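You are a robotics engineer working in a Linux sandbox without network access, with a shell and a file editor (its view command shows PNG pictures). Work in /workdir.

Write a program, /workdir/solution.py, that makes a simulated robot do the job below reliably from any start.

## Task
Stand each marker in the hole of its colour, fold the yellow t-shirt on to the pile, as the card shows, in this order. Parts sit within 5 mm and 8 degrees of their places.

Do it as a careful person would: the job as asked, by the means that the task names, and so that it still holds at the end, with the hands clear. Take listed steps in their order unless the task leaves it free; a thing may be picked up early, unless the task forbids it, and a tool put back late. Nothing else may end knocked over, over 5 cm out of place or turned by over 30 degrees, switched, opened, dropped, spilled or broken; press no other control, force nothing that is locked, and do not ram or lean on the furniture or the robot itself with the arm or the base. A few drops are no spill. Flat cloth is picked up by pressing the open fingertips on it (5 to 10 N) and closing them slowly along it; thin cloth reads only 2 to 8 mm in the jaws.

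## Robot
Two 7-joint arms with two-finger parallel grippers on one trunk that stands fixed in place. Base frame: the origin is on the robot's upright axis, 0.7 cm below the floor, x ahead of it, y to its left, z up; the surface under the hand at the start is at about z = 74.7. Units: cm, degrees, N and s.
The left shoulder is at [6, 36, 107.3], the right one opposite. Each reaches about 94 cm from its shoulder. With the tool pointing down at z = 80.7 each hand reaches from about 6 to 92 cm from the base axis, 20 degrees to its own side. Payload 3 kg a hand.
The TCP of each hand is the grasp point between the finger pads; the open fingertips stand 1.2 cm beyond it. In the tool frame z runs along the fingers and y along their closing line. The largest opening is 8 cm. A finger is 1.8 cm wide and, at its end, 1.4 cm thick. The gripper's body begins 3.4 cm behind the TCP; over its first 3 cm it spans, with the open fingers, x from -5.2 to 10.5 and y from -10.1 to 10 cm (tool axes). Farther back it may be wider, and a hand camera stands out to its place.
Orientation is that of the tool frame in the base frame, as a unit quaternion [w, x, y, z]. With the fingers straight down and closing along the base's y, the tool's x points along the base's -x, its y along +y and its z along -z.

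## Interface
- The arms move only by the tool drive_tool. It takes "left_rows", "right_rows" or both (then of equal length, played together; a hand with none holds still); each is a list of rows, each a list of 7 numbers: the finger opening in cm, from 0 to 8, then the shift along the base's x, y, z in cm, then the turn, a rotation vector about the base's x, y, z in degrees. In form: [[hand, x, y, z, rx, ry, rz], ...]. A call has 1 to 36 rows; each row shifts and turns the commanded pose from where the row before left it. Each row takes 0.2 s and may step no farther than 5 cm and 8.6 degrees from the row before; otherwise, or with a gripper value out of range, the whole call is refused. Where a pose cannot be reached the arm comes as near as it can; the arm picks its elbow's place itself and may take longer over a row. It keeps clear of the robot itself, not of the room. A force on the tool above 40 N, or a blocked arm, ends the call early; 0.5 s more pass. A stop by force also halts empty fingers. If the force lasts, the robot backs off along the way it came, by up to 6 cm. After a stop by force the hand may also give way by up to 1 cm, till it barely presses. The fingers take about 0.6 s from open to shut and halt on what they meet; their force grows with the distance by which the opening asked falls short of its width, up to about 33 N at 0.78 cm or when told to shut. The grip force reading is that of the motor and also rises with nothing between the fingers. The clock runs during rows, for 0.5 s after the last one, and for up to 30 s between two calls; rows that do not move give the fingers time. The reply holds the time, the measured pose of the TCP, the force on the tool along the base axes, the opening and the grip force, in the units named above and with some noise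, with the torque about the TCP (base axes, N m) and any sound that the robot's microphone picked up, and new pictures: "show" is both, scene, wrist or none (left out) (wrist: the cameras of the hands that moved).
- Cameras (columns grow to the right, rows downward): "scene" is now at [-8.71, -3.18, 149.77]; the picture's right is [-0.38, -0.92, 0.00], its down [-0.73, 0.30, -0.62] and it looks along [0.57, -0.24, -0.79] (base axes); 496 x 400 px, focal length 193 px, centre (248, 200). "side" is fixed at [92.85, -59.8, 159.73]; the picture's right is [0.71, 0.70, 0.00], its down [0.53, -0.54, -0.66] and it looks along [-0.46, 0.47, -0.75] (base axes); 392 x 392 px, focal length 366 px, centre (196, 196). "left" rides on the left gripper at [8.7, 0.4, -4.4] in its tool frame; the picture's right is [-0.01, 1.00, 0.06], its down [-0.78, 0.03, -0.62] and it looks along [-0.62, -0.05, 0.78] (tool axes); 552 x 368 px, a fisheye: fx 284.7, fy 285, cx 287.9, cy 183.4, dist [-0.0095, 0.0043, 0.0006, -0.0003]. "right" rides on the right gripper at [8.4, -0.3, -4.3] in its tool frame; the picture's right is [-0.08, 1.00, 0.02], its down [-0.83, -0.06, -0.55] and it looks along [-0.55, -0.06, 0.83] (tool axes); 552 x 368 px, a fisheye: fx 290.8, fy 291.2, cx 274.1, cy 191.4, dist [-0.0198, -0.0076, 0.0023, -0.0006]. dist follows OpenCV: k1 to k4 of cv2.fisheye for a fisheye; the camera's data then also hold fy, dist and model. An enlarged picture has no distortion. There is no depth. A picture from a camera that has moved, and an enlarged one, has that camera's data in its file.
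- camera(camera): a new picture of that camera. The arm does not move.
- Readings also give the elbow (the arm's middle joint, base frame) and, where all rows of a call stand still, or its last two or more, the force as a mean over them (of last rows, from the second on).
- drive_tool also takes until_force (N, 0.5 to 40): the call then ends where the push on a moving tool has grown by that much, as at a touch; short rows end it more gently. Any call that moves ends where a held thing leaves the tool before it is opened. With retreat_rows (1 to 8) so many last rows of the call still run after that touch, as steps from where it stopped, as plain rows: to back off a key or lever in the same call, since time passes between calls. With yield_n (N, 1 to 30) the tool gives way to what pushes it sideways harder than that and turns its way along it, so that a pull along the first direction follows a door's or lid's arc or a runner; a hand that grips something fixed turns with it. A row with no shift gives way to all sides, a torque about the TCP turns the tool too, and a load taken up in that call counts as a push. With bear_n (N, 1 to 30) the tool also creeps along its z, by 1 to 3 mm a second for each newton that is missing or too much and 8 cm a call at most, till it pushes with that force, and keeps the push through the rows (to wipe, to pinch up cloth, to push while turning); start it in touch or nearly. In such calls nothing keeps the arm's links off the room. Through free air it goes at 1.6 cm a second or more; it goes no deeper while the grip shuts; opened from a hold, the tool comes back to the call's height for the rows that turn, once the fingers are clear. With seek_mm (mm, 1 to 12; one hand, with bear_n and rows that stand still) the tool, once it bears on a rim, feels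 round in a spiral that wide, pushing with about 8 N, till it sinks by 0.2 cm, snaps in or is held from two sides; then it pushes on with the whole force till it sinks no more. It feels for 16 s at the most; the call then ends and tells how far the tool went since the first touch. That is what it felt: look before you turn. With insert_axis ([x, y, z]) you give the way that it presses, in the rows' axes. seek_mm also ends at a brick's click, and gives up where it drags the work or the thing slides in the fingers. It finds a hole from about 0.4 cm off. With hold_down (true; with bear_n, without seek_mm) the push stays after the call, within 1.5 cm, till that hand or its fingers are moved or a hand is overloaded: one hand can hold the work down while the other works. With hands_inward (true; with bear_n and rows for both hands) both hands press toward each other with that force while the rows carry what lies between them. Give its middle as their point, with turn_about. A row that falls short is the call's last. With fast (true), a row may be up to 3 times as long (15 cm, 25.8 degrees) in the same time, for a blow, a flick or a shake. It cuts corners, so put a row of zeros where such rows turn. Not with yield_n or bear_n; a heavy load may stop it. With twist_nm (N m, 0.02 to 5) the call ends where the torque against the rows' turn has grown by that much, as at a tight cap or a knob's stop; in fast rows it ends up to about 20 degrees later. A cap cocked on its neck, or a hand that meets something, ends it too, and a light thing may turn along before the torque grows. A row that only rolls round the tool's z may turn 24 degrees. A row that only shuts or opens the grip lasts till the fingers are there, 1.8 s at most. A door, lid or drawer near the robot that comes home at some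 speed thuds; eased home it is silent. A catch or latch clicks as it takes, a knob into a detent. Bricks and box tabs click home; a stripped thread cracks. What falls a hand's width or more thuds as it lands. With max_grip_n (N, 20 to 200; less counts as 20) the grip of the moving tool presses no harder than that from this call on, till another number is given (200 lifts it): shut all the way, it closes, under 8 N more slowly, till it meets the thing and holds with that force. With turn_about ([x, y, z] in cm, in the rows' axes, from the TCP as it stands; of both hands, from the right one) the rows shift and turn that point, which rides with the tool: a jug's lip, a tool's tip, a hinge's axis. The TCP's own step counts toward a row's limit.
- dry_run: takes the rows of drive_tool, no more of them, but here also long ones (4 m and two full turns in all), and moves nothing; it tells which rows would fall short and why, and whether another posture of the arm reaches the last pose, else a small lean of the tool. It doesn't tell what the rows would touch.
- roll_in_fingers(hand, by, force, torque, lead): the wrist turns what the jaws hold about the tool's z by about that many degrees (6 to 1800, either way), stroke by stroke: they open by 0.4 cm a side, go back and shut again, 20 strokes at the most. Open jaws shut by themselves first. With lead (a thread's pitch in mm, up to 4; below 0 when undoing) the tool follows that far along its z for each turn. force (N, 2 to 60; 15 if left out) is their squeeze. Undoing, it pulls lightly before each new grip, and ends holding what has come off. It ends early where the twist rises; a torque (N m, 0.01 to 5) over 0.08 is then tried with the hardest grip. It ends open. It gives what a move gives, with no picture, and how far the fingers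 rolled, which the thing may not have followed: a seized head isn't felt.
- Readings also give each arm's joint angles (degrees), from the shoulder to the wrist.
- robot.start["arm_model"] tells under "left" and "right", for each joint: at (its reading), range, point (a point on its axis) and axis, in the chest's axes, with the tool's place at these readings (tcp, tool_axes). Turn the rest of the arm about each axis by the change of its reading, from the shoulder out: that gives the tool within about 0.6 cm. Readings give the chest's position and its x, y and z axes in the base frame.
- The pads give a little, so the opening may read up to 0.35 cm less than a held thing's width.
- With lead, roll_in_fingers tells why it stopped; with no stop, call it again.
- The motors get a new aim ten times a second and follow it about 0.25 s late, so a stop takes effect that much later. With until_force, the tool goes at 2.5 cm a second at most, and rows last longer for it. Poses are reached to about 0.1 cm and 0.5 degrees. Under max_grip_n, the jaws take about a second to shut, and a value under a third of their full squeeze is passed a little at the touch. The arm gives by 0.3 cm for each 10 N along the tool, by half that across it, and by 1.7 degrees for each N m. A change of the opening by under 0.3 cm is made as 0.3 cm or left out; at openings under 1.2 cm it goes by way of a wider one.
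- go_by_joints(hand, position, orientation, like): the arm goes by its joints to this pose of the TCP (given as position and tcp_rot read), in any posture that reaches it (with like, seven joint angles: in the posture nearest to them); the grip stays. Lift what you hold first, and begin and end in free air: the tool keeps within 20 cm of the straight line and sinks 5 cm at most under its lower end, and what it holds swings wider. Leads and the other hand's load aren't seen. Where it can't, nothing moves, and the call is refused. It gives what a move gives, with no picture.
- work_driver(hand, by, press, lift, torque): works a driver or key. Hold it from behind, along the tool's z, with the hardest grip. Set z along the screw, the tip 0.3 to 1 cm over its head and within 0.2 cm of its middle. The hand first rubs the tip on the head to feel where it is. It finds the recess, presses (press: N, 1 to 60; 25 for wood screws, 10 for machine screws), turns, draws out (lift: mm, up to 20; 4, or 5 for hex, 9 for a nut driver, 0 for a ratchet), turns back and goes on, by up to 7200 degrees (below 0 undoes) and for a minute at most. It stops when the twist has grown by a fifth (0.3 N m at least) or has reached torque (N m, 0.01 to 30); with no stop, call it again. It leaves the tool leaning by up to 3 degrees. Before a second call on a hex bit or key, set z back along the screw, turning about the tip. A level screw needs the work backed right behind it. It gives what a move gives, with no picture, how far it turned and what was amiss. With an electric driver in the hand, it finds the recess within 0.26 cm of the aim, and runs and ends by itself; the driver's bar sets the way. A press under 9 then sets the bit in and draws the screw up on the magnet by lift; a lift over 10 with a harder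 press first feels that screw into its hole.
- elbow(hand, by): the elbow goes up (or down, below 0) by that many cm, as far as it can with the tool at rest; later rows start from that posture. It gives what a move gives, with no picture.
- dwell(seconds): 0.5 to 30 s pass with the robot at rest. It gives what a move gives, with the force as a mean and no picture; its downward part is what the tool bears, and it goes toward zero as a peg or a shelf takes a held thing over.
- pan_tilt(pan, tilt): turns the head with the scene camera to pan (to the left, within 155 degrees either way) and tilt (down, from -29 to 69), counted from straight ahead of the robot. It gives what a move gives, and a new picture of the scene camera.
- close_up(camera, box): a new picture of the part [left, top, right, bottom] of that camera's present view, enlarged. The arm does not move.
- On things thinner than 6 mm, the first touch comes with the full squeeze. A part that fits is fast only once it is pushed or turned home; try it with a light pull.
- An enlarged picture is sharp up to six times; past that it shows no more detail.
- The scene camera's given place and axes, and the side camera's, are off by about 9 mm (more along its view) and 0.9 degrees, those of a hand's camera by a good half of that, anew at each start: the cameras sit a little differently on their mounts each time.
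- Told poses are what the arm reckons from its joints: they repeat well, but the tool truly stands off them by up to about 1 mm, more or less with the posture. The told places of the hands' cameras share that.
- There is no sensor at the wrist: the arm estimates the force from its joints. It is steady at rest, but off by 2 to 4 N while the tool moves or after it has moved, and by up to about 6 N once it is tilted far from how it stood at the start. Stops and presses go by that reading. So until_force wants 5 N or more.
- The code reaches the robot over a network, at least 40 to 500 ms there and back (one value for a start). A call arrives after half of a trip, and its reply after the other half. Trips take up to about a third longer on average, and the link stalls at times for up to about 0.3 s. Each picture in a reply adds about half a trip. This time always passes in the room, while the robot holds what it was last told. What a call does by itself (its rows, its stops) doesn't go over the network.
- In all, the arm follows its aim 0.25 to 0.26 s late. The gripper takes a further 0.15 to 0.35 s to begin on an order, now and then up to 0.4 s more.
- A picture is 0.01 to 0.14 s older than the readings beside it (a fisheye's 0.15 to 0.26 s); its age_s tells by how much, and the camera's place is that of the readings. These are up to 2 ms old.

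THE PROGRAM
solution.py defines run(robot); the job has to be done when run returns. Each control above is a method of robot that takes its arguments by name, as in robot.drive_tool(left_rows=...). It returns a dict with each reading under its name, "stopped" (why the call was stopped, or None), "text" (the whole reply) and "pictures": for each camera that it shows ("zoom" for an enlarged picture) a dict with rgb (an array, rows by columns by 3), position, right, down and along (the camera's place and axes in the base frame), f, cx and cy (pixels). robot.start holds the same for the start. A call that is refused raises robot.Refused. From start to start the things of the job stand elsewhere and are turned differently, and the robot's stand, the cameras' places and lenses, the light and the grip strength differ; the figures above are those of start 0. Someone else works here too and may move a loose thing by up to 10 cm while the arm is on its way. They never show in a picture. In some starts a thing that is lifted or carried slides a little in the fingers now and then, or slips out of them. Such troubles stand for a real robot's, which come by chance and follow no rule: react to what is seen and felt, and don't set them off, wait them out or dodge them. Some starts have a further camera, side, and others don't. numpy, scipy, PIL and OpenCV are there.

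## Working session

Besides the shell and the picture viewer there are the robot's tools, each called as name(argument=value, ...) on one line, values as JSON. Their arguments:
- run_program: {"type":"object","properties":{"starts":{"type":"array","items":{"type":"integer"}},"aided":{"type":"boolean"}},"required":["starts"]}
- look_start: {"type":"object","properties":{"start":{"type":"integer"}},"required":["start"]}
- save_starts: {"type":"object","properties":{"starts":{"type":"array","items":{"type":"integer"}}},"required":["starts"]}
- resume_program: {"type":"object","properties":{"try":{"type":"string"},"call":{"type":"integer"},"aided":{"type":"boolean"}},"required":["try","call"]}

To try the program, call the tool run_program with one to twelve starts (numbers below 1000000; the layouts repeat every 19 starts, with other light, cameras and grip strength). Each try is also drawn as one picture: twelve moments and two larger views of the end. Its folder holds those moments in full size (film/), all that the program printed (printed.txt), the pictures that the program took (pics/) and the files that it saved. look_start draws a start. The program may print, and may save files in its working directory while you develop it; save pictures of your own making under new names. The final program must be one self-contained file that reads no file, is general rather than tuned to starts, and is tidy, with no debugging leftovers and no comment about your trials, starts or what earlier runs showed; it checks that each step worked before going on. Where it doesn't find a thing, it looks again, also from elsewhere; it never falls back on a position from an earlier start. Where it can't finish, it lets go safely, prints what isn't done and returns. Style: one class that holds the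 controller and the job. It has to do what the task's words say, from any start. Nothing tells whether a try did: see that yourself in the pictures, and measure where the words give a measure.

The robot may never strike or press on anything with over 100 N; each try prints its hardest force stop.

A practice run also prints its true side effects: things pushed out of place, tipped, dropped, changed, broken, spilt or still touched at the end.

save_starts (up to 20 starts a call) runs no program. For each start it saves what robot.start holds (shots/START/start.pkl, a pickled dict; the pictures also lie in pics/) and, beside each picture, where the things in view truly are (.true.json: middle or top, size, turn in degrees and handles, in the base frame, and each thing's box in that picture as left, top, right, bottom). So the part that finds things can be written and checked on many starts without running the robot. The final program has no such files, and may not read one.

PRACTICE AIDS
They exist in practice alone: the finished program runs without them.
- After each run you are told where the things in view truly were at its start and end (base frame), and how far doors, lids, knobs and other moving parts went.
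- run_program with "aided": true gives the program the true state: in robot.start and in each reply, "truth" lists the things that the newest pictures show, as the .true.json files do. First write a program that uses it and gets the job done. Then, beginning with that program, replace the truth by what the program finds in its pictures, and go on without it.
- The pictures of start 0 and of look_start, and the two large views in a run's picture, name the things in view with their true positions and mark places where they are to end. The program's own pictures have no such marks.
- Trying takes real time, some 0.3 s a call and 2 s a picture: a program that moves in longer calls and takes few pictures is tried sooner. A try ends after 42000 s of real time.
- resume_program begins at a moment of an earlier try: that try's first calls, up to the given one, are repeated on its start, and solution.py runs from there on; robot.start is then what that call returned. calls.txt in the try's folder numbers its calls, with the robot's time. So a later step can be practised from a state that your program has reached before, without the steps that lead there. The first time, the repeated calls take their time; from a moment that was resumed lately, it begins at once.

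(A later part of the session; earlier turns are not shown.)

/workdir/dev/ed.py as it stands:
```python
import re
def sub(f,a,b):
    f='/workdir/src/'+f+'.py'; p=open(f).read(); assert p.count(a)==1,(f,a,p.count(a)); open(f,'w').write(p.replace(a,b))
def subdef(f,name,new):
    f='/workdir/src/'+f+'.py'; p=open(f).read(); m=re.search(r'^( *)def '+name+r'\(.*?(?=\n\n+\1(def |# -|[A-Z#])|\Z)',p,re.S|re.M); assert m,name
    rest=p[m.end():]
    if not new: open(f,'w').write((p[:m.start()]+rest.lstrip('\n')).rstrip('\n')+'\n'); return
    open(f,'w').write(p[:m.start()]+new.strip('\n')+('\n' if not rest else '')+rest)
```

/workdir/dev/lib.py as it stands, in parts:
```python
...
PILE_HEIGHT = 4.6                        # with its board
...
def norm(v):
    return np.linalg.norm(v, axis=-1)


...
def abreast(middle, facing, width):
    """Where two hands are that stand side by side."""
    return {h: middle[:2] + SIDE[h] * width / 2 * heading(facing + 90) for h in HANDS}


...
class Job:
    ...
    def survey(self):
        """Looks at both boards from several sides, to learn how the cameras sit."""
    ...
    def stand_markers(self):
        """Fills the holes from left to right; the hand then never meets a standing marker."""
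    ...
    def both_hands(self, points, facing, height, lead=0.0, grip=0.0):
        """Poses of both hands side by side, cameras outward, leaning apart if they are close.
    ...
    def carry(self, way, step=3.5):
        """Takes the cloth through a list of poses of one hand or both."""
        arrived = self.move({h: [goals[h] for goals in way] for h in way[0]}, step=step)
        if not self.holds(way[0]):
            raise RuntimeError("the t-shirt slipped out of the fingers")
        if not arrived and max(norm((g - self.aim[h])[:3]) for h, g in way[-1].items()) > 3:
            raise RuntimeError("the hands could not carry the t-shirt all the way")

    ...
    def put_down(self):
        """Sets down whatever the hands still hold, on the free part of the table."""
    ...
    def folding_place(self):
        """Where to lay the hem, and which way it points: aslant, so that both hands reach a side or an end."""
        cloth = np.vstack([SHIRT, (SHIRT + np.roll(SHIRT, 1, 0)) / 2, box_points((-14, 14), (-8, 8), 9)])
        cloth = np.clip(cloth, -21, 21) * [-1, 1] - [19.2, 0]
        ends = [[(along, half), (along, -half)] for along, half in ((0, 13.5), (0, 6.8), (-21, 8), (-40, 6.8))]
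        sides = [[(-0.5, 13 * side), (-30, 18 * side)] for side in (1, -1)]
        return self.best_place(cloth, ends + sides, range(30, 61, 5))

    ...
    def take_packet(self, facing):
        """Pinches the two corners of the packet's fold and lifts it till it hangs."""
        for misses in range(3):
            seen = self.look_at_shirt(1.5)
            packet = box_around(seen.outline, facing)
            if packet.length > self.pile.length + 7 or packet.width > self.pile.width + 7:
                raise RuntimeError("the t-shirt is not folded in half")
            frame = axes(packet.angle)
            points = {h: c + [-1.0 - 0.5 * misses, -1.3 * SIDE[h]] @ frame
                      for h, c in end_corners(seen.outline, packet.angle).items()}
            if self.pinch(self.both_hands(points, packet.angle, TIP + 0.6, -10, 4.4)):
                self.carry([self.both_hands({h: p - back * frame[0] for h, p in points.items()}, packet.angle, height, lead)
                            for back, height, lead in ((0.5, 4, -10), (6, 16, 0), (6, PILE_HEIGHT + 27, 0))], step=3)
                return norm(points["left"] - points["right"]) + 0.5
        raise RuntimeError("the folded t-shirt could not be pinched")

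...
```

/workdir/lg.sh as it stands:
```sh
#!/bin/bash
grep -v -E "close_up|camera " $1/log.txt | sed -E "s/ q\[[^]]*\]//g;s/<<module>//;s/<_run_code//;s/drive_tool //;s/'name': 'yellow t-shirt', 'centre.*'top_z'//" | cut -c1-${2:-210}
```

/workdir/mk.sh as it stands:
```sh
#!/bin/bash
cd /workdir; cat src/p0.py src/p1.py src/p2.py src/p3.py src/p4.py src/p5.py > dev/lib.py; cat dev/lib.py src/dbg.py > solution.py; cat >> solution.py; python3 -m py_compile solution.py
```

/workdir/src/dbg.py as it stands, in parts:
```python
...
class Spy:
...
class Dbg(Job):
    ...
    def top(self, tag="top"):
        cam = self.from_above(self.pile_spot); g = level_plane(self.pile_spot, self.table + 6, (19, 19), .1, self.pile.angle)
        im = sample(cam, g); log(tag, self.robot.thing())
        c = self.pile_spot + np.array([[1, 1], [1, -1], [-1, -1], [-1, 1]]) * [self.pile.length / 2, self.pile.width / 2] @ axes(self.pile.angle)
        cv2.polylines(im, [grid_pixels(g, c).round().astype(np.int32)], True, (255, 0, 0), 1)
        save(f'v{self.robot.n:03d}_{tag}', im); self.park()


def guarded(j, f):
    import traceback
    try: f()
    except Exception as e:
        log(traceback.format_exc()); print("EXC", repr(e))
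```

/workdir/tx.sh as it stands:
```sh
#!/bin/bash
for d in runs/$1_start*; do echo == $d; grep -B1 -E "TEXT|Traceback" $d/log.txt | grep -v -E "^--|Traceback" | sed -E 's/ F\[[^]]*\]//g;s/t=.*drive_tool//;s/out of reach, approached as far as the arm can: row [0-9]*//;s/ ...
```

run_program(starts=[9,10,13,14,15,17,18,6,12,16], aided=true)

```text
start 9: the program ran to its end; ended at 187 s after 65 calls; force stops 0; side effects: none; picture: runs/024_start9/film.png
truly, at the start (base frame, cm): fabric marker middle [50.0, -42.1, 74.6], turned -20.0 degrees; fabric marker middle [55.1, -42.1, 74.6], turned -16.0 degrees; fabric marker middle [42.8, -40.5, 74.6], turned 3.0 degrees; yellow t-shirt middle [53.7, -5.3, 75.8], its own corners (two of the hem, then the upper outer ends) [[62.1, -8.1, 73.4], [56.7, -5.4, 73.4], [48.7, 6.6, 73.3], [57.3, -11.8, 73.3]], the middle of its top edge [44.4, -0.5, 73.8], 22% lying open; marker board middle [53.0, -42.5, 73.5], turned -101.0 degrees; marker stand middle [61.8, -44.3, 76.0], turned -101.0 degrees; folded t-shirt middle [64.2, 28.4, 76.7]; folded t-shirt middle [64.6, 28.6, 74.8]; shirt board middle [64.1, 28.8, 73.5], turned -105.0 degrees; folding card middle [95.1, -9.3, 86.5], turned -82.0 degrees
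truly, at the end (base frame, cm): fabric marker middle [50.0, -42.1, 74.6], turned -20.0 degrees; fabric marker middle [55.1, -42.1, 74.6], turned -16.0 degrees; fabric marker middle [42.8, -40.5, 74.6], turned 3.0 degrees; yellow t-shirt middle [53.7, -5.3, 75.8], its own corners (two of the hem, then the upper outer ends) [[62.1, -8.1, 73.4], [56.7, -5.4, 73.4], [48.7, 6.6, 73.3], [57.3, -11.8, 73.3]], the middle of its top edge [44.4, -0.5, 73.8], 22% lying open

start 10: the program ran to its end; ended at 175 s after 65 calls; force stops 0; side effects: none; picture: runs/024_start10/film.png
truly, at the start (base frame, cm): fabric marker middle [43.3, -42.3, 74.7], turned -3.0 degrees; fabric marker middle [48.3, -42.9, 74.7], turned 14.0 degrees; fabric marker middle [37.1, -43.6, 74.7], turned -168.0 degrees; yellow t-shirt middle [44.8, -1.6, 76.6], its own corners (two of the hem, then the upper outer ends) [[36.9, -2.1, 73.5], [44.1, -1.2, 73.5], [49.7, -11.5, 73.5], [39.3, 6.1, 73.5]], the middle of its top edge [53.2, -3.9, 73.9], 20% lying open; marker board middle [46.8, -42.3, 73.7], turned -84.0 degrees; marker stand middle [55.7, -41.4, 76.2], turned -84.0 degrees; folding card middle [87.0, -10.3, 86.6], turned -106.0 degrees
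truly, at the end (base frame, cm): fabric marker middle [43.3, -42.3, 74.7], turned -3.0 degrees; fabric marker middle [48.3, -42.9, 74.7], turned 14.0 degrees; fabric marker middle [37.1, -43.6, 74.7], turned -168.0 degrees; yellow t-shirt middle [44.8, -1.7, 76.6], its own corners (two of the hem, then the upper outer ends) [[36.9, -2.1, 73.5], [44.1, -1.2, 73.5], [49.7, -11.5, 73.5], [39.3, 6.1, 73.5]], the middle of its top edge [53.2, -3.9, 73.9], 20% lying open

start 13: the program ran to its end; ended at 188 s after 64 calls; force stops 0; side effects: none; picture: runs/024_start13/film.png
truly, at the start (base frame, cm): fabric marker middle [43.6, -36.3, 74.6], turned -7.0 degrees; fabric marker middle [49.8, -38.3, 74.6], turned 167.0 degrees; fabric marker middle [39.1, -37.1, 74.6], turned -22.0 degrees; yellow t-shirt middle [44.5, 3.3, 76.5], its own corners (two of the hem, then the upper outer ends) [[36.7, 2.2, 73.4], [43.8, 3.7, 73.4], [50.1, -6.2, 73.4], [38.5, 10.5, 73.4]], the middle of its top edge [53.0, 1.7, 73.8], 20% lying open; folding card middle [89.4, -2.7, 86.5], turned -97.0 degrees; marker board middle [48.9, -36.9, 73.6], turned -95.0 degrees; marker stand middle [58.0, -37.6, 75.9], turned -95.0 degrees
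truly, at the end (base frame, cm): fabric marker middle [43.6, -36.3, 74.6], turned -7.0 degrees; fabric marker middle [49.8, -38.3, 74.6], turned 167.0 degrees; fabric marker middle [39.1, -37.1, 74.6], turned -22.0 degrees; yellow t-shirt middle [49.3, 40.8, 80.3], its own corners (two of the hem, then the upper outer ends) [[53.7, 39.9, 79.7], [61.5, 35.1, 79.4], [50.9, 34.6, 78.7], [46.2, 42.7, 77.9]], the middle of its top edge [48.6, 42.8, 78.2], 22% lying open

start 14: the program ran to its end; ended at 197 s after 64 calls; force stops 0; side effects: none; picture: runs/024_start14/film.png
truly, at the start (base frame, cm): fabric marker middle [45.3, -37.0, 76.1], turned -179.0 degrees; fabric marker middle [49.8, -36.5, 76.1], turned 6.0 degrees; fabric marker middle [40.8, -37.8, 76.1], turned 179.0 degrees; yellow t-shirt middle [41.4, 2.9, 77.5], its own corners (two of the hem, then the upper outer ends) [[36.9, -0.1, 74.8], [38.4, 3.1, 77.6], [49.1, -1.4, 74.8], [37.8, 11.5, 74.8]], the middle of its top edge [52.1, 3.6, 75.9], 21% lying open; marker board middle [49.7, -36.7, 75.0], turned -92.0 degrees; marker stand middle [59.0, -37.0, 77.5], turned -92.0 degrees
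truly, at the end (base frame, cm): fabric marker middle [45.3, -37.0, 76.1], turned -179.0 degrees; fabric marker middle [49.8, -36.5, 76.1], turned 6.0 degrees; fabric marker middle [40.8, -37.8, 76.1], turned 179.0 degrees; yellow t-shirt middle [41.4, 2.9, 77.4], its own corners (two of the hem, then the upper outer ends) [[36.9, -0.1, 74.8], [38.4, 3.1, 77.6], [49.0, -1.4, 74.8], [37.8, 11.5, 74.8]], the middle of its top edge [52.1, 3.6, 75.9], 21% lying open

start 15: the program ran to its end; ended at 181 s after 64 calls; force stops 0; side effects: none; picture: runs/024_start15/film.png
truly, at the start (base frame, cm): fabric marker middle [49.3, -47.5, 74.3], turned -12.0 degrees; fabric marker middle [54.5, -46.0, 74.3], turned -14.0 degrees; fabric marker middle [44.0, -48.2, 74.3], turned 10.0 degrees; yellow t-shirt middle [54.1, -8.5, 75.7], its own corners (two of the hem, then the upper outer ends) [[59.4, -5.2, 73.2], [53.0, -5.2, 73.2], [43.9, -5.7, 74.9], [57.6, -14.5, 73.2]], the middle of its top edge [43.6, -3.1, 73.9], 19% lying open; folded t-shirt middle [56.5, 18.6, 76.6]; folded t-shirt middle [56.8, 18.9, 74.6]; marker board middle [53.9, -47.5, 73.4], turned -83.0 degrees; shirt board middle [56.2, 18.9, 73.4], turned -87.0 degrees; marker stand middle [63.1, -46.3, 75.6], turned -83.0 degrees
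truly, at the end (base frame, cm): fabric marker middle [49.3, -47.5, 74.3], turned -12.0 degrees; fabric marker middle [54.5, -46.0, 74.3], turned -14.0 degrees; fabric marker middle [44.0, -48.2, 74.3], turned 10.0 degrees; yellow t-shirt middle [54.1, -8.5, 75.7], its own corners (two of the hem, then the upper outer ends) [[59.4, -5.2, 73.2], [53.0, -5.2, 73.2], [43.9, -5.7, 74.9], [57.6, -14.5, 73.2]], the middle of its top edge [43.6, -3.1, 73.9], 19% lying open
EXC RuntimeError('the hands could not carry the t-shirt all the way')

start 17: the program ran to its end; ended at 189 s after 65 calls; force stops 0; side effects: none; picture: runs/024_start17/film.png
truly, at the start (base frame, cm): fabric marker middle [48.6, -16.5, 74.6], turned -164.0 degrees; fabric marker middle [53.7, -14.5, 74.6], turned 14.0 degrees; fabric marker middle [43.9, -14.2, 74.6], turned 5.0 degrees; yellow t-shirt middle [53.7, 24.0, 76.4], its own corners (two of the hem, then the upper outer ends) [[61.6, 23.6, 73.4], [54.4, 23.5, 73.4], [49.9, 34.3, 73.4], [58.3, 15.7, 73.4]], the middle of its top edge [45.6, 27.1, 73.8], 20% lying open; marker stand middle [61.5, -16.3, 76.0], turned -95.0 degrees; marker board middle [52.4, -15.6, 73.6], turned -95.0 degrees; tea towel middle [64.3, -58.1, 75.0], its own corners [[52.2, -61.0, 73.4], [61.5, -57.1, 73.4], [71.3, -65.1, 73.4], [62.7, -47.5, 73.4]], 24% lying open
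truly, at the end (base frame, cm): fabric marker middle [48.6, -16.5, 74.6], turned -164.0 degrees; fabric marker middle [53.7, -14.5, 74.6], turned 14.0 degrees; fabric marker middle [43.9, -14.2, 74.6], turned 5.0 degrees; yellow t-shirt middle [53.8, 24.0, 76.5], its own corners (two of the hem, then the upper outer ends) [[61.6, 23.6, 73.4], [54.4, 23.6, 73.4], [49.9, 34.3, 73.4], [58.3, 15.7, 73.4]], the middle of its top edge [45.6, 27.1, 73.8], 20% lying open

start 18: the program ran to its end; ended at 202 s after 67 calls; force stops 0; side effects: none; picture: runs/024_start18/film.png
truly, at the start (base frame, cm): fabric marker middle [43.8, -33.4, 75.2], turned 12.0 degrees; fabric marker middle [47.7, -32.0, 75.2], turned 17.0 degrees; fabric marker middle [37.4, -33.1, 75.2], turned 3.0 degrees; yellow t-shirt middle [45.6, 7.0, 77.1], its own corners (two of the hem, then the upper outer ends) [[53.6, 6.3, 74.0], [43.0, 6.4, 76.2], [38.0, 12.4, 74.4], [50.9, -1.8, 74.0]], the middle of its top edge [37.2, 9.6, 74.1], 20% lying open; marker board middle [46.7, -33.1, 74.2], turned -84.0 degrees; marker stand middle [55.9, -32.1, 76.6], turned -84.0 degrees; folding card middle [90.6, 0.2, 87.1], turned -96.0 degrees
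truly, at the end (base frame, cm): fabric marker middle [43.8, -33.4, 75.2], turned 12.0 degrees; fabric marker middle [47.7, -32.0, 75.2], turned 17.0 degrees; fabric marker middle [37.4, -33.1, 75.2], turned 3.0 degrees; yellow t-shirt middle [63.1, 40.5, 79.9], its own corners (two of the hem, then the upper outer ends) [[66.7, 34.0, 78.9], [63.2, 40.1, 80.6], [65.4, 46.7, 78.3], [71.9, 26.3, 74.2]], the middle of its top edge [65.1, 43.3, 78.5], 26% lying open

start 6: the program ran to its end; ended at 182 s after 68 calls; force stops 0; side effects: none; picture: runs/024_start6/film.png
truly, at the start (base frame, cm): fabric marker middle [48.9, -24.6, 75.6], turned 7.0 degrees; fabric marker middle [55.2, -24.5, 75.6], turned -24.0 degrees; fabric marker middle [43.5, -23.0, 75.6], turned -7.0 degrees; yellow t-shirt middle [54.6, 16.4, 77.5], its own corners (two of the hem, then the upper outer ends) [[46.7, 16.6, 74.5], [54.0, 16.9, 74.4], [58.7, 6.2, 74.4], [49.8, 24.5, 74.4]], the middle of its top edge [62.8, 13.5, 74.8], 20% lying open; marker board middle [53.0, -23.7, 74.6], turned -95.0 degrees; marker stand middle [61.8, -24.5, 76.9], turned -95.0 degrees; folding card middle [96.0, 2.5, 87.6], turned -105.0 degrees
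truly, at the end (base frame, cm): fabric marker middle [48.9, -24.6, 75.6], turned 7.0 degrees; fabric marker middle [55.2, -24.5, 75.6], turned -24.0 degrees; fabric marker middle [43.5, -23.0, 75.6], turned -7.0 degrees; yellow t-shirt middle [54.6, 16.4, 77.3], its own corners (two of the hem, then the upper outer ends) [[46.7, 16.6, 74.5], [54.0, 16.9, 74.5], [58.7, 6.3, 74.4], [49.8, 24.5, 74.4]], the middle of its top edge [62.8, 13.5, 74.8], 20% lying open

start 12: the program ran to its end; ended at 200 s after 69 calls; force stops 0; side effects: none; picture: runs/024_start12/film.png
truly, at the start (base frame, cm): fabric marker middle [51.1, -47.6, 75.1], turned -178.0 degrees; fabric marker middle [55.5, -46.5, 75.1], turned -176.0 degrees; fabric marker middle [47.4, -50.3, 75.1], turned 177.0 degrees; yellow t-shirt middle [44.9, -10.2, 77.4], its own corners (two of the hem, then the upper outer ends) [[37.8, -13.0, 74.0], [44.4, -14.9, 74.0], [54.9, -10.4, 74.1], [34.9, -10.0, 73.9]], the middle of its top edge [42.0, -11.2, 74.1], 18% lying open; marker board middle [55.4, -46.9, 74.1], turned -69.0 degrees; marker stand middle [64.2, -43.6, 76.6], turned -69.0 degrees; folded t-shirt middle [58.4, 20.8, 77.4]; folded t-shirt middle [58.6, 21.2, 75.4]; shirt board middle [58.1, 21.1, 74.1], turned -78.0 degrees
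truly, at the end (base frame, cm): fabric marker middle [51.1, -47.6, 75.1], turned -178.0 degrees; fabric marker middle [55.5, -46.5, 75.1], turned -176.0 degrees; fabric marker middle [47.4, -50.3, 75.1], turned 177.0 degrees; yellow t-shirt middle [45.4, -10.7, 77.2], its own corners (two of the hem, then the upper outer ends) [[37.9, -13.2, 74.0], [44.4, -14.9, 74.0], [54.9, -10.4, 74.1], [34.9, -10.1, 73.9]], the middle of its top edge [42.2, -11.3, 74.1], 19% lying open

start 16: the program ran to its end; ended at 182 s after 67 calls; force stops 0; side effects: none; picture: runs/024_start16/film.png
truly, at the start (base frame, cm): fabric marker middle [50.7, -14.0, 75.5], turned 173.0 degrees; fabric marker middle [54.9, -13.1, 75.5], turned -15.0 degrees; fabric marker middle [45.8, -12.6, 75.5], turned -28.0 degrees; yellow t-shirt middle [45.5, 23.6, 77.2], its own corners (two of the hem, then the upper outer ends) [[56.4, 24.9, 74.4], [49.1, 25.4, 74.3], [46.4, 18.3, 74.3], [42.8, 15.2, 74.3]], the middle of its top edge [37.3, 20.4, 74.3], 23% lying open; marker board middle [54.4, -13.2, 74.5], turned -92.0 degrees; marker stand middle [63.5, -13.5, 76.9], turned -92.0 degrees; folding card middle [92.9, 23.0, 87.5], turned -85.0 degrees
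truly, at the end (base frame, cm): fabric marker middle [50.7, -14.0, 75.5], turned 173.0 degrees; fabric marker middle [54.9, -13.1, 75.5], turned -15.0 degrees; fabric marker middle [45.8, -12.6, 75.5], turned -28.0 degrees; yellow t-shirt middle [45.5, 23.6, 77.2], its own corners (two of the hem, then the upper outer ends) [[56.4, 24.9, 74.4], [49.1, 25.4, 74.3], [46.4, 18.3, 74.3], [42.8, 15.2, 74.3]], the middle of its top edge [37.3, 20.4, 74.3], 23% lying open
```

```bash
cd /workdir && ./tx.sh 024 4 230; for s in 15; do echo == $s; grep -E "^(pile|lay|shift|pinch)" runs/024_start$s/log.txt | cut -c1-260; done; grep -H -E "^(shift|lay.*[12][0-9][0-9]$)" runs/024*/log.txt | cut -c9-
```

```text
== runs/024_start10
== runs/024_start12
#48  let_go<fold_side<<lambda> l[66.19, 2.39, 88.82] gap3.51 q[20, 37, 11, 94, -9, 50, -125] r[46.25, -19.39, 84.05] gap3.51 q[-150, -10, 165, 157, -39, -6, 34] 
   TEXT right hand  (row 1: joint 3 at its end (1 is at the shoulder); short by 3.0 cm and 0.0 degrees)
#49  let_go<fold_side<<lambda> l[66.16, 2.46, 90.62] gap3.51 q[19, 35, 12, 93, -9, 52, -126] r[46.12, -19.37, 84.59] gap3.51 q[-149, -9, 165, 159, -29, -6, 26] 
   TEXT right hand  (row 1: joint 3 at its end (1 is at the shoulder); short by 2.8 cm and 0.0 degrees)
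== runs/024_start13
== runs/024_start14
== runs/024_start15
#62  carry<take_packet<<lambda> l[45.05, -19.12, 96.45] gap0.0 q[46, 24, 10, 105, -13, 43, 35] r[58.67, -26.52, 96.75] gap0.0 q[20, 10, -12, 121, 10, 58, -147] 
   TEXT left hand  (row 7: the arm would meet the other arm; short by 0.3 cm and 0.0 degrees)
#63  carry<take_packet<<lambda> l[45.06, -19.1, 97.11] gap0.0 q[46, 24, 10, 104, -13, 44, 34] r[58.65, -26.58, 99.3] gap0.0 q[19, 7, -12, 120, 9, 62, -147] 
   TEXT left hand  (row 1: the arm would meet the other arm; short by 2.2 cm and 0.0 degrees)
== runs/024_start16
== runs/024_start17
== runs/024_start18
== runs/024_start6
#6  survey<run<<module> l[70.83, 53.87, 105.96] gap7.99 q[-9, 59, -15, 26, 4, 122, -18] r[59.65, -23.07, 101.89] gap7.99 q[7, 22, 5, 93, 4, 94, 12] 
   TEXT left hand  (row 1: the arm is stretched; short by 3.1 cm and 2.0 degrees)
#7  survey<run<<module> l[70.87, 53.93, 105.85] gap7.99 q[-9, 60, -14, 24, 4, 123, -18] r[60.37, -22.42, 101.31] gap7.99 q[7, 25, 5, 91, 5, 95, 12] 
   TEXT left hand  (row 1: the arm is stretched; short by 3.1 cm and 2.0 degrees)
== runs/024_start9
== 15
pile namespace(middle=array([56.42, 18.75]), angle=4.236492156982422, length=22.06400489807129, width=18.527015686035156) middle [ 54.6  -14.75]
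pinch {'left': array([ 67.46,  -0.91,  74.57, -90.  ,   0.  ,   0.  ,   2.6 ]), 'right': array([ 67.46, -28.6 ,  74.62,  90.  ,   0.  ,   0.  ,   2.6 ])}
lay [54.12  0.76] -90
pinch {'left': array([ 40.15,   0.51,  74.79,   0.  , -18.  ,   0.  ,   2.8 ]), 'right': array([ 68.25,   0.51,  74.57, 180.  ,   0.  ,   0.  ,   2.8 ])}
lay [65.46  0.54] 240
pinch {'left': array([  54.58,    7.28,   75.17, -134.53,    0.  ,    0.  ,    2.7 ]), 'right': array([ 33.59, -13.88,  74.57,  45.47,   0.  ,   0.  ,   2.7 ])}
pinch {'left': array([ 76.64,  -5.55,  74.81, -65.26, -20.  ,   0.  ,   2.7 ]), 'right': array([ 68.9 , -34.3 ,  74.57,  94.74,   0.  ,   0.  ,   2.7 ])}
pinch {'left': array([ 58.8 ,   3.09,  74.72, -29.58,  -2.46,   0.  ,   3.6 ]), 'right': array([ 71.03,  -3.93,  74.82, 150.42, -22.46,   0.  ,   3.6 ])}
shift [0. 0.]
pinch {'left': array([ 48.13, -13.97,  74.95, -30.  , -10.76, -10.  ,   4.4 ]), 'right': array([ 61.47, -21.47,  74.95, 150.  , -10.76,  10.  ,   4.4 ])}
_start10/log.txt:lay [56.87 13.13] 240
_start10/log.txt:shift [-4.55 -4.84]
_start12/log.txt:lay [68.37 -1.18] 215
_start12/log.txt:shift [0. 0.]
_start13/log.txt:lay [61.37 11.34] 220
_start13/log.txt:shift [-4.55 -5.81]
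_start14/log.txt:lay [58.53 12.31] 235
_start14/log.txt:shift [0. 0.]
_start15/log.txt:lay [65.46  0.54] 240
_start15/log.txt:shift [0. 0.]
_start16/log.txt:lay [66.37 18.2 ] 210
_start16/log.txt:shift [ -9.38 -10.65]
_start17/log.txt:lay [67.87 15.93] 210
_start17/log.txt:shift [ -2.62 -15.48]
_start18/log.txt:lay [63.14 12.37] 215
_start18/log.txt:shift [-2.62 -1.94]
_start6/log.txt:lay [69.8  14.25] 210
_start6/log.txt:shift [-11.31 -21.29]
_start9/log.txt:lay [63.73  5.38] 235
_start9/log.txt:shift [0. 0.]
```

```bash
cd /workdir/dev && cat > e3.py <<'E'
from ed import *
sub('p4','range(30, 61, 5)','range(30, 56, 5)')
sub('p5','''                self.carry([self.both_hands({h: p - back * frame[0] for h, p in points.items()}, packet.angle, height, lead)
                            for back, height, lead in ((0.5, 4, -10), (6, 16, 0), (6, PILE_HEIGHT + 27, 0))], step=3)
                return norm(points["left"] - points["right"]) + 0.5
''','''                middle, width = (points["left"] + points["right"]) / 2, norm(points["left"] - points["right"])
                self.carry([self.both_hands(abreast(middle - back * frame[0], part * packet.angle, width), part * packet.angle, height, lead)
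                            for back, part, height, lead in ((0.5, 1, 4, -10), (6, 1, 16, 0), (7, 0.85, 22, 0), (7, 0.5, 31, 0))], step=3)
                return width + 0.5
''')
E
python3 e3.py; cd .. && cat > dev/full.py <<'E'
def run(robot):
    j=Dbg(Spy(robot)); j.survey()
    guarded(j,lambda:print(j.stand_markers()))
    guarded(j,j.fold_shirt); j.put_down(); j.top()
E
./mk.sh < dev/rehearse.py && python3 dev/fake.py 1 && ./mk.sh < dev/full.py
```

```text
ok 1
```

run_program(starts=[38,39,40,41,42,43,44,47,48,50,53,55], aided=true)

```text
start 38: the program ran to its end; ended at 532 s after 187 calls; force stops 1, the hardest at 48 N; side effects: none; picture: runs/025_start38/film.png
truly, at the start (base frame, cm): fabric marker middle [45.6, -42.6, 76.0], turned 12.0 degrees; fabric marker middle [52.1, -41.7, 76.0], turned 11.0 degrees; fabric marker middle [40.9, -42.6, 76.0], turned -3.0 degrees; yellow t-shirt middle [49.7, -5.0, 77.5], its own corners (two of the hem, then the upper outer ends) [[56.0, -6.2, 75.8], [54.6, 0.5, 74.8], [40.3, 3.1, 75.0], [59.5, -2.9, 74.8]], the middle of its top edge [50.0, -6.4, 74.9], 21% lying open; marker board middle [50.4, -41.3, 75.0], turned -82.0 degrees; marker stand middle [58.6, -40.1, 77.4], turned -82.0 degrees; folded t-shirt middle [45.6, 27.9, 78.2]
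truly, at the end (base frame, cm): fabric marker middle [58.1, -35.8, 82.0], turned -13.0 degrees; fabric marker middle [58.8, -40.2, 82.0], turned 9.0 degrees; fabric marker middle [59.5, -44.7, 82.0], turned -6.0 degrees; yellow t-shirt middle [44.6, 29.5, 80.0], its own corners (two of the hem, then the upper outer ends) [[57.5, 36.6, 76.2], [51.3, 14.9, 76.7], [47.5, 25.1, 80.4], [50.3, 33.9, 80.7]], the middle of its top edge [53.7, 25.5, 79.9], 33% lying open
[]

start 39: the program ran to its end; ended at 2208 s after 1198 calls; force stops 1, the hardest at 44 N; side effects: none; picture: runs/025_start39/film.png
truly, at the start (base frame, cm): fabric marker middle [43.0, -49.9, 75.1], turned 23.0 degrees; fabric marker middle [47.5, -49.5, 75.1], turned 10.0 degrees; fabric marker middle [37.3, -51.4, 75.1], turned 26.0 degrees; yellow t-shirt middle [49.2, -9.8, 76.8], its own corners (two of the hem, then the upper outer ends) [[42.9, -15.3, 73.9], [47.8, -16.2, 74.6], [52.6, -17.2, 73.8], [41.6, -9.6, 73.8]], the middle of its top edge [54.4, -10.2, 73.9], 18% lying open; folded t-shirt middle [46.8, 17.9, 77.3]; folding card middle [87.4, -11.8, 87.0], turned -93.0 degrees; folded t-shirt middle [46.9, 18.3, 75.3]; shirt board middle [46.5, 18.1, 74.0], turned -61.0 degrees; marker board middle [47.2, -50.6, 74.0], turned -84.0 degrees; marker stand middle [56.5, -49.7, 76.6], turned -84.0 degrees
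truly, at the end (base frame, cm): fabric marker middle [57.2, -45.6, 81.4], turned 10.0 degrees; fabric marker middle [59.2, -49.9, 81.4], turned 9.0 degrees; fabric marker middle [44.6, -38.2, 74.5], turned -58.0 degrees; yellow t-shirt middle [43.7, 17.6, 78.9], its own corners (two of the hem, then the upper outer ends) [[48.4, 31.8, 73.9], [56.3, 12.2, 76.7], [50.6, 11.8, 79.5], [42.2, 23.8, 79.3]], the middle of its top edge [51.6, 24.0, 78.9], 34% lying open
['the blue marker does not stand in its hole', 'the green marker does not stand in its hole']

start 40: the program ran to its end; ended at 471 s after 182 calls; force stops 1, the hardest at 44 N; side effects: none; picture: runs/025_start40/film.png
truly, at the start (base frame, cm): fabric marker middle [45.7, -29.2, 74.9], turned 14.0 degrees; fabric marker middle [52.2, -28.8, 74.9], turned 16.0 degrees; fabric marker middle [41.4, -31.5, 74.9], turned 16.0 degrees; yellow t-shirt middle [44.4, 10.6, 76.8], its own corners (two of the hem, then the upper outer ends) [[36.6, 9.6, 73.7], [43.7, 11.0, 73.7], [49.9, 1.0, 73.7], [38.5, 17.9, 73.7]], the middle of its top edge [52.9, 8.8, 74.1], 20% lying open; marker board middle [50.0, -28.6, 73.9], turned -79.0 degrees; marker stand middle [58.3, -27.0, 76.3], turned -79.0 degrees; folding card middle [87.9, 9.0, 86.9], turned -78.0 degrees; tea towel middle [67.9, -70.5, 75.3], its own corners [[56.5, -75.3, 73.7], [65.0, -70.0, 73.7], [76.0, -76.3, 73.7], [64.6, -60.4, 73.7]], 24% lying open
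truly, at the end (base frame, cm): fabric marker middle [57.3, -22.4, 80.9], turned -6.0 degrees; fabric marker middle [58.6, -26.9, 80.8], turned -14.0 degrees; fabric marker middle [59.4, -31.3, 80.8], turned -1.0 degrees; yellow t-shirt middle [52.4, -18.7, 75.9], its own corners (two of the hem, then the upper outer ends) [[65.6, -18.4, 74.3], [59.9, -5.3, 74.4], [47.2, -23.1, 74.3], [33.7, -24.2, 75.8]], the middle of its top edge [49.6, -26.3, 74.4], 31% lying open
[]
EXC RuntimeError('the t-shirt slipped out of the fingers')

start 41: the program ran to its end; ended at 278 s after 127 calls; force stops 0; side effects: none; picture: runs/025_start41/film.png
truly, at the start (base frame, cm): fabric marker middle [45.9, -36.7, 74.7], turned 5.0 degrees; fabric marker middle [49.5, -37.4, 74.7], turned 7.0 degrees; fabric marker middle [41.6, -39.3, 74.7], turned 17.0 degrees; yellow t-shirt middle [41.9, 1.1, 76.3], its own corners (two of the hem, then the upper outer ends) [[45.3, 4.5, 73.6], [41.7, -0.1, 74.5], [30.0, 2.7, 73.5], [52.8, -6.1, 73.5]], the middle of its top edge [32.6, -1.7, 73.6], 23% lying open; marker board middle [49.8, -37.2, 73.7], turned -83.0 degrees; marker stand middle [58.1, -36.2, 76.1], turned -83.0 degrees; folding card middle [93.2, -1.4, 86.7], turned -96.0 degrees; folded t-shirt middle [57.7, 28.9, 77.0]; folded t-shirt middle [58.1, 29.1, 75.0]; shirt board middle [57.6, 29.3, 73.7], turned -109.0 degrees
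truly, at the end (base frame, cm): fabric marker middle [57.6, -31.8, 80.8], turned 12.0 degrees; fabric marker middle [58.3, -36.3, 80.8], turned -1.0 degrees; fabric marker middle [58.8, -40.8, 80.8], turned -9.0 degrees; yellow t-shirt middle [54.2, -24.0, 75.8], its own corners (two of the hem, then the upper outer ends) [[51.6, -30.5, 74.9], [64.4, -27.5, 73.5], [62.1, -19.3, 73.5], [44.1, -28.0, 73.6]], the middle of its top edge [61.6, -24.5, 73.8], 24% lying open
[]
EXC RuntimeError('the t-shirt slipped out of the fingers')

start 42: the program ran to its end; ended at 1466 s after 672 calls; force stops 0; side effects: none; picture: runs/025_start42/film.png
truly, at the start (base frame, cm): fabric marker middle [40.5, -39.8, 75.3], turned 140.0 degrees; fabric marker middle [45.9, -40.7, 75.3], turned -45.0 degrees; fabric marker middle [35.7, -38.4, 75.3], turned -23.0 degrees; yellow t-shirt middle [42.4, -0.4, 76.9], its own corners (two of the hem, then the upper outer ends) [[33.9, -0.6, 74.9], [39.2, -4.7, 74.1], [51.3, -8.7, 74.1], [35.7, 1.5, 74.1]], the middle of its top edge [48.1, -0.7, 74.7], 20% lying open; marker stand middle [53.6, -41.6, 76.6], turned -96.0 degrees; marker board middle [44.9, -40.6, 74.3], turned -96.0 degrees; tea towel middle [57.0, -82.3, 75.7], its own corners [[45.0, -85.4, 74.1], [54.2, -81.4, 74.1], [64.1, -89.3, 74.1], [55.3, -71.8, 74.1]], 24% lying open; folding card middle [88.3, -5.4, 87.3], turned -89.0 degrees
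truly, at the end (base frame, cm): fabric marker middle [54.4, -37.6, 80.8], turned -141.0 degrees; fabric marker middle [53.9, -41.7, 80.8], turned 133.0 degrees; fabric marker middle [42.7, -58.6, 74.6], turned 30.0 degrees; yellow t-shirt middle [52.6, -7.8, 74.7], its own corners (two of the hem, then the upper outer ends) [[63.0, 13.7, 76.5], [78.2, -2.6, 74.1], [58.9, -23.7, 74.1], [38.7, -5.6, 76.1]], the middle of its top edge [37.3, -20.5, 74.2], 74% lying open
['the green marker does not stand in its hole']
EXC RuntimeError('a side of the t-shirt could not be pinched')

start 43: the program ran to its end; ended at 717 s after 257 calls; force stops 1, the hardest at 40 N; side effects: none; picture: runs/025_start43/film.png
truly, at the start (base frame, cm): fabric marker middle [47.0, -20.9, 74.5], turned -138.0 degrees; fabric marker middle [52.1, -19.6, 74.5], turned -166.0 degrees; fabric marker middle [41.2, -21.1, 74.5], turned 24.0 degrees; yellow t-shirt middle [39.0, 18.2, 76.5], its own corners (two of the hem, then the upper outer ends) [[42.5, 23.3, 73.4], [38.1, 17.0, 74.8], [30.3, 23.1, 73.7], [48.8, 11.9, 73.4]], the middle of its top edge [31.4, 20.5, 73.4], 19% lying open; marker stand middle [59.8, -19.0, 75.8], turned -86.0 degrees; marker board middle [50.5, -19.6, 73.6], turned -86.0 degrees; folding card middle [86.7, 20.4, 86.5], turned -83.0 degrees
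truly, at the end (base frame, cm): fabric marker middle [59.6, -14.9, 80.1], turned 1.0 degrees; fabric marker middle [59.9, -19.1, 80.1], turned 15.0 degrees; fabric marker middle [60.2, -23.3, 80.1], turned -12.0 degrees; yellow t-shirt middle [53.4, 14.8, 76.2], its own corners (two of the hem, then the upper outer ends) [[49.5, 24.1, 73.4], [55.8, 5.7, 73.7], [57.0, 5.6, 75.4], [50.0, 26.2, 75.4]], the middle of its top edge [54.1, 16.2, 73.4], 20% lying open
[]
EXC RuntimeError('the hands could not carry the t-shirt all the way')

start 44: the program ran to its end; ended at 471 s after 198 calls; force stops 0; side effects: none; picture: runs/025_start44/film.png
truly, at the start (base frame, cm): fabric marker middle [48.9, -24.5, 75.6], turned 7.0 degrees; fabric marker middle [55.2, -24.5, 75.6], turned -24.0 degrees; fabric marker middle [43.5, -22.9, 75.6], turned -7.0 degrees; yellow t-shirt middle [54.6, 16.4, 77.5], its own corners (two of the hem, then the upper outer ends) [[46.7, 16.6, 74.5], [54.0, 16.9, 74.4], [58.7, 6.2, 74.4], [49.8, 24.5, 74.4]], the middle of its top edge [62.8, 13.5, 74.8], 20% lying open; marker stand middle [61.8, -24.5, 76.9], turned -95.0 degrees; marker board middle [53.0, -23.6, 74.6], turned -95.0 degrees
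truly, at the end (base frame, cm): fabric marker middle [62.3, -20.1, 81.4], turned 10.0 degrees; fabric marker middle [61.8, -24.5, 81.4], turned -21.0 degrees; fabric marker middle [61.5, -28.8, 81.4], turned -20.0 degrees; yellow t-shirt middle [53.7, 11.5, 75.5], its own corners (two of the hem, then the upper outer ends) [[67.6, 29.1, 74.5], [75.0, 14.7, 76.3], [46.1, 6.6, 76.8], [46.4, 10.4, 76.2]], the middle of its top edge [38.1, 1.6, 74.8], 45% lying open
[]
EXC RuntimeError('the hem could not be pinched')

start 47: the program ran to its end; ended at 480 s after 185 calls; force stops 0; side effects: none; picture: runs/025_start47/film.png
truly, at the start (base frame, cm): fabric marker middle [50.0, -42.1, 74.6], turned -20.0 degrees; fabric marker middle [55.1, -42.1, 74.6], turned -16.0 degrees; fabric marker middle [42.8, -40.5, 74.6], turned 3.0 degrees; yellow t-shirt middle [53.7, -5.3, 75.8], its own corners (two of the hem, then the upper outer ends) [[62.1, -8.0, 73.4], [56.7, -5.3, 73.4], [48.7, 6.6, 73.3], [57.3, -11.8, 73.3]], the middle of its top edge [44.4, -0.5, 73.8], 22% lying open; marker board middle [53.0, -42.5, 73.5], turned -101.0 degrees; marker stand middle [61.8, -44.2, 76.0], turned -101.0 degrees
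truly, at the end (base frame, cm): fabric marker middle [62.7, -39.6, 80.8], turned -26.0 degrees; fabric marker middle [61.8, -44.2, 80.8], turned -28.0 degrees; fabric marker middle [60.8, -48.9, 80.8], turned -27.0 degrees; yellow t-shirt middle [63.6, 30.5, 79.1], its own corners (two of the hem, then the upper outer ends) [[74.0, 35.5, 80.0], [70.6, 18.6, 78.6], [66.1, 27.8, 78.8], [62.2, 33.9, 79.7]], the middle of its top edge [74.2, 30.1, 78.5], 29% lying open
[]

start 48: the program ran to its end; ended at 455 s after 164 calls; force stops 0; side effects: none; picture: runs/025_start48/film.png
truly, at the start (base frame, cm): fabric marker middle [43.3, -42.3, 74.7], turned -3.0 degrees; fabric marker middle [48.3, -42.9, 74.7], turned 14.0 degrees; fabric marker middle [37.1, -43.6, 74.7], turned -168.0 degrees; yellow t-shirt middle [44.8, -1.6, 76.6], its own corners (two of the hem, then the upper outer ends) [[36.9, -2.1, 73.5], [44.1, -1.2, 73.5], [49.7, -11.5, 73.5], [39.3, 6.1, 73.5]], the middle of its top edge [53.2, -3.9, 73.9], 20% lying open; marker stand middle [55.7, -41.4, 76.2], turned -84.0 degrees; marker board middle [46.8, -42.3, 73.7], turned -84.0 degrees; folding card middle [87.0, -10.3, 86.6], turned -106.0 degrees
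truly, at the end (base frame, cm): fabric marker middle [55.1, -36.5, 81.1], turned -8.0 degrees; fabric marker middle [55.7, -41.4, 81.1], turned -8.0 degrees; fabric marker middle [56.3, -46.1, 81.1], turned -8.0 degrees; yellow t-shirt middle [50.9, 12.7, 75.4], its own corners (two of the hem, then the upper outer ends) [[51.3, 3.8, 73.5], [57.8, 19.9, 74.2], [29.1, 14.8, 75.3], [56.1, 6.9, 76.8]], the middle of its top edge [51.9, 16.3, 77.5], 26% lying open
[]
EXC RuntimeError('the t-shirt slipped out of the fingers')

start 50: the program ran to its end; ended at 1508 s after 751 calls; force stops 0; side effects: none; picture: runs/025_start50/film.png
truly, at the start (base frame, cm): fabric marker middle [51.1, -47.6, 75.1], turned -178.0 degrees; fabric marker middle [55.5, -46.5, 75.1], turned -176.0 degrees; fabric marker middle [47.4, -50.3, 75.1], turned 177.0 degrees; yellow t-shirt middle [44.9, -10.2, 77.4], its own corners (two of the hem, then the upper outer ends) [[37.8, -13.0, 74.0], [44.4, -14.9, 74.0], [54.9, -10.4, 74.1], [34.9, -10.0, 73.9]], the middle of its top edge [42.0, -11.2, 74.1], 18% lying open; marker board middle [55.4, -46.9, 74.1], turned -69.0 degrees; folded t-shirt middle [58.4, 20.8, 77.4]
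truly, at the end (base frame, cm): fabric marker middle [62.7, -39.0, 81.5], turned -54.0 degrees; fabric marker middle [64.4, -43.6, 81.5], turned 6.0 degrees; fabric marker middle [50.9, -63.9, 74.6], turned -91.0 degrees; yellow t-shirt middle [60.2, 8.6, 76.7], its own corners (two of the hem, then the upper outer ends) [[58.9, 20.4, 78.7], [39.5, 12.1, 74.0], [67.4, 18.1, 78.5], [57.0, 2.7, 74.8]], the middle of its top edge [65.7, 4.0, 74.0], 31% lying open
['the green marker does not stand in its hole']
EXC RuntimeError('the t-shirt slipped out of the fingers')

start 53: the program ran to its end; ended at 574 s after 204 calls; force stops 0; side effects: none; picture: runs/025_start53/film.png
truly, at the start (base frame, cm): fabric marker middle [49.3, -47.5, 74.3], turned -12.0 degrees; fabric marker middle [54.5, -46.0, 74.3], turned -14.0 degrees; fabric marker middle [44.0, -48.2, 74.3], turned 10.0 degrees; yellow t-shirt middle [54.1, -8.5, 75.7], its own corners (two of the hem, then the upper outer ends) [[59.4, -5.2, 73.2], [53.0, -5.2, 73.2], [43.9, -5.7, 74.9], [57.6, -14.5, 73.2]], the middle of its top edge [43.6, -3.1, 73.9], 19% lying open; marker board middle [53.9, -47.5, 73.4], turned -83.0 degrees; marker stand middle [63.1, -46.3, 75.6], turned -83.0 degrees; folded t-shirt middle [56.5, 18.6, 76.6]; folded t-shirt middle [56.8, 18.9, 74.6]; shirt board middle [56.2, 18.9, 73.4], turned -87.0 degrees
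truly, at the end (base frame, cm): fabric marker middle [62.5, -42.1, 79.9], turned -8.0 degrees; fabric marker middle [63.0, -46.4, 79.9], turned -8.0 degrees; fabric marker middle [63.3, -50.5, 79.9], turned -10.0 degrees; yellow t-shirt middle [57.0, -19.2, 73.9], its own corners (two of the hem, then the upper outer ends) [[66.8, 1.6, 75.8], [80.5, -12.6, 74.3], [65.7, -36.7, 73.7], [49.5, -24.4, 74.7]], the middle of its top edge [41.4, -31.3, 73.5], 68% lying open
[]
EXC RuntimeError('a side of the t-shirt could not be pinched')

start 55: the program crashed; ended at 1149 s after 678 calls; force stops 0; side effects: none; picture: runs/025_start55/film.png
truly, at the start (base frame, cm): fabric marker middle [48.6, -16.5, 74.6], turned -164.0 degrees; fabric marker middle [53.7, -14.5, 74.6], turned 14.0 degrees; fabric marker middle [43.9, -14.2, 74.6], turned 5.0 degrees; yellow t-shirt middle [53.7, 23.9, 76.4], its own corners (two of the hem, then the upper outer ends) [[61.6, 23.6, 73.4], [54.4, 23.4, 73.4], [49.9, 34.2, 73.4], [58.3, 15.7, 73.4]], the middle of its top edge [45.6, 27.1, 73.8], 20% lying open; marker stand middle [61.5, -16.3, 76.0], turned -95.0 degrees; marker board middle [52.4, -15.6, 73.6], turned -95.0 degrees; tea towel middle [64.2, -58.1, 75.0], its own corners [[52.2, -61.0, 73.4], [61.5, -57.1, 73.4], [71.3, -65.1, 73.4], [62.7, -47.6, 73.4]], 24% lying open; folded t-shirt middle [57.2, 57.5, 76.8]
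truly, at the end (base frame, cm): fabric marker middle [62.2, -11.7, 80.7], turned -19.0 degrees; fabric marker middle [45.5, -30.9, 74.0], turned -120.0 degrees; fabric marker middle [44.0, -14.2, 74.6], turned 5.0 degrees; yellow t-shirt middle [53.7, 23.9, 76.4], its own corners (two of the hem, then the upper outer ends) [[61.6, 23.6, 73.4], [54.4, 23.4, 73.4], [49.9, 34.2, 73.4], [58.3, 15.7, 73.4]], the middle of its top edge [45.6, 27.1, 73.8], 20% lying open; folded t-shirt middle [57.2, 57.5, 76.8]; folded t-shirt middle [57.6, 57.7, 74.8]; shirt board middle [57.1, 58.0, 73.6], turned -114.0 degrees
['the blue marker does not stand in its hole', 'the green marker does not stand in its hole']
EXC RuntimeError('the pile is not to be seen')
Traceback (most recent call last):
  File "solution.py", line 1627, in run
    guarded(j,j.fold_shirt); j.put_down(); j.top()
                                           ~~~~~^^
  File "solution.py", line 1612, in top
    cam = self.from_above(self.pile_spot); g = level_plane(self.pile_spot, self.table + 6, (19, 19), .1, self.pile.angle)
                                                                                                         ^^^^^^^^^^^^^^^
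AttributeError: 'NoneType' object has no attribute 'angle'
```

```bash
cd /workdir; cat lg.sh; for s in 39 42 50 55; do echo == $s; grep -E "^#" runs/025_start$s/log.txt | awk '{print $4,$5}' | sed 's/<.*//' | sort | uniq -c | sort -rn | head -5; done; grep -E "^#" runs/025_start42/log.txt | sed -n 100,150p | sed -E 's/ F\[[^]]*\]//g; s/real=[0-9]* //; s/drive_tool //; s/ q\[[^]]*\]//; s/<<lambda>//;s/<stand_markers//' | cut -c1-150
```

```text
#!/bin/bash
grep -v -E "close_up|camera " $1/log.txt | sed -E "s/ q\[[^]]*\]//g;s/<<module>//;s/<_run_code//;s/drive_tool //;s/'name': 'yellow t-shirt', 'centre.*'top_z'//" | cut -c1-${2:-210}
== 39
    402 drive_tool insert_marker
    170 drive_tool travel
    139 close_up head_picture
    130 drive_tool trim
     96 camera hand_picture
== 42
    208 drive_tool insert_marker
    107 close_up head_picture
     84 drive_tool travel
     75 drive_tool take_marker
     56 go_by_joints unwind
== 50
    271 drive_tool insert_marker
    105 close_up head_picture
     72 drive_tool trim
     72 drive_tool travel
     72 drive_tool take_marker
== 55
    258 drive_tool insert_marker
    106 close_up head_picture
     72 drive_tool take_marker
     66 go_by_joints unwind
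     62 drive_tool travel
#100 t=177.2 insert_marker r[52.28, -40.51, 99.4] gap1.35 
#101 t=177.2 close_up head_picture<head_picture<head_picture_of 
#102 t=180.2 insert_marker r[55.15, -38.56, 88.18] gap1.35 
#103 t=181.9 insert_marker r[55.11, -38.56, 87.45] gap1.35 STOP stopped in row 5 (right hand): the force on the tool changed by as much as was asked; 
#104 t=188.9 travel<lay_marker_down<insert_marker r[59.8, -60.53, 81.59] gap1.35 
#105 t=192.3 lay_marker_down<insert_marker r[59.79, -60.53, 75.86] gap1.35 STOP stopped in row 12 (right hand): the force on the tool changed by as mu
#106 t=194.7 lay_marker_down<insert_marker r[59.79, -60.53, 75.87] gap3.06 
#107 t=198.6 travel<park<look_at_markers r[29.91, -48.08, 119.94] gap8.01 
#108 t=198.6 close_up head_picture<head_picture<head_picture_of 
#109 t=198.6 close_up head_picture<head_picture<head_picture_of 
#110 t=203.5 travel<take_marker r[57.54, -59.93, 84.54] gap8.01 
#111 t=203.5 camera hand_picture<hand_picture<take_marker 
#112 t=205.5 take_marker r[59.84, -60.86, 78.2] gap2.64 
#113 t=207.4 take_marker r[59.85, -60.86, 75.56] gap2.64 
#114 t=210.1 take_marker r[59.84, -60.86, 75.56] gap1.38 
#115 t=211.3 take_marker r[59.8, -60.84, 78.56] gap1.38 
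#116 t=213.4 insert_marker r[59.84, -60.87, 100.04] gap1.38 
#117 t=217.8 go_by_joints unwind<insert_marker r[52.26, -40.52, 103.5] gap1.38 
#118 t=219.3 insert_marker r[52.21, -40.45, 99.45] gap1.38 
#119 t=219.3 close_up head_picture<head_picture<head_picture_of 
#120 t=222.4 insert_marker r[54.91, -38.27, 88.21] gap1.38 
#121 t=223.5 trim<insert_marker r[54.91, -38.38, 88.19] gap1.38 
#122 t=225.2 insert_marker r[54.94, -38.36, 87.52] gap1.38 STOP stopped in row 5 (right hand): the force on the tool changed by as much as was asked; 
#123 t=226.8 insert_marker r[54.91, -38.34, 100.08] gap1.38 
#124 t=229.1 go_by_joints unwind<insert_marker r[52.35, -40.39, 103.47] gap1.38 
#125 t=231.3 insert_marker r[52.18, -40.6, 99.51] gap1.38 
#126 t=231.3 close_up head_picture<head_picture<head_picture_of 
#127 t=234.3 insert_marker r[54.84, -38.46, 88.23] gap1.38 
#128 t=235.4 trim<insert_marker r[54.97, -38.35, 88.36] gap1.38 
#129 t=236.5 trim<insert_marker r[54.94, -38.36, 88.2] gap1.38 
#130 t=238.2 insert_marker r[54.98, -38.37, 87.51] gap1.38 STOP stopped in row 5 (right hand): the force on the tool changed by as much as was asked; 
#131 t=239.7 insert_marker r[54.9, -38.42, 100.09] gap1.38 
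#132 t=242.0 go_by_joints unwind<insert_marker r[52.25, -40.42, 103.49] gap1.38 
#133 t=244.2 insert_marker r[52.29, -40.57, 99.42] gap1.38 
#134 t=244.2 close_up head_picture<head_picture<head_picture_of 
#135 t=247.3 insert_marker r[54.96, -38.39, 88.2] gap1.38 
#136 t=248.8 insert_marker r[54.92, -38.39, 87.53] gap1.38 STOP stopped in row 4 (right hand): the force on the tool changed by as much as was asked; 
#137 t=250.4 insert_marker r[54.96, -38.4, 100.07] gap1.38 
#138 t=251.9 go_by_joints unwind<insert_marker r[52.25, -40.46, 103.43] gap1.38 
#139 t=253.4 insert_marker r[52.25, -40.5, 99.48] gap1.38 
#140 t=253.4 close_up head_picture<head_picture<head_picture_of 
#141 t=256.4 insert_marker r[54.93, -38.39, 88.34] gap1.38 
#142 t=257.5 trim<insert_marker r[54.95, -38.41, 88.21] gap1.38 
#143 t=259.2 insert_marker r[54.95, -38.41, 87.53] gap1.38 STOP stopped in row 5 (right hand): the force on the tool changed by as much as was asked; 
#144 t=266.2 travel<lay_marker_down<insert_marker r[59.76, -60.56, 81.67] gap1.23 
#145 t=269.6 lay_marker_down<insert_marker r[59.75, -60.6, 75.92] gap1.23 STOP stopped in row 12 (right hand): the force on the tool changed by as muc
#146 t=271.5 lay_marker_down<insert_marker r[59.75, -60.59, 75.92] gap3.03 
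#147 t=275.4 travel<park<look_at_markers r[29.96, -47.93, 119.92] gap8.01 
#148 t=275.4 close_up head_picture<head_picture<head_picture_of 
#149 t=275.4 close_up head_picture<head_picture<head_picture_of 
#150 t=280.4 travel<take_marker<shift_marker r[57.91, -59.49, 84.36] gap8.01 
```

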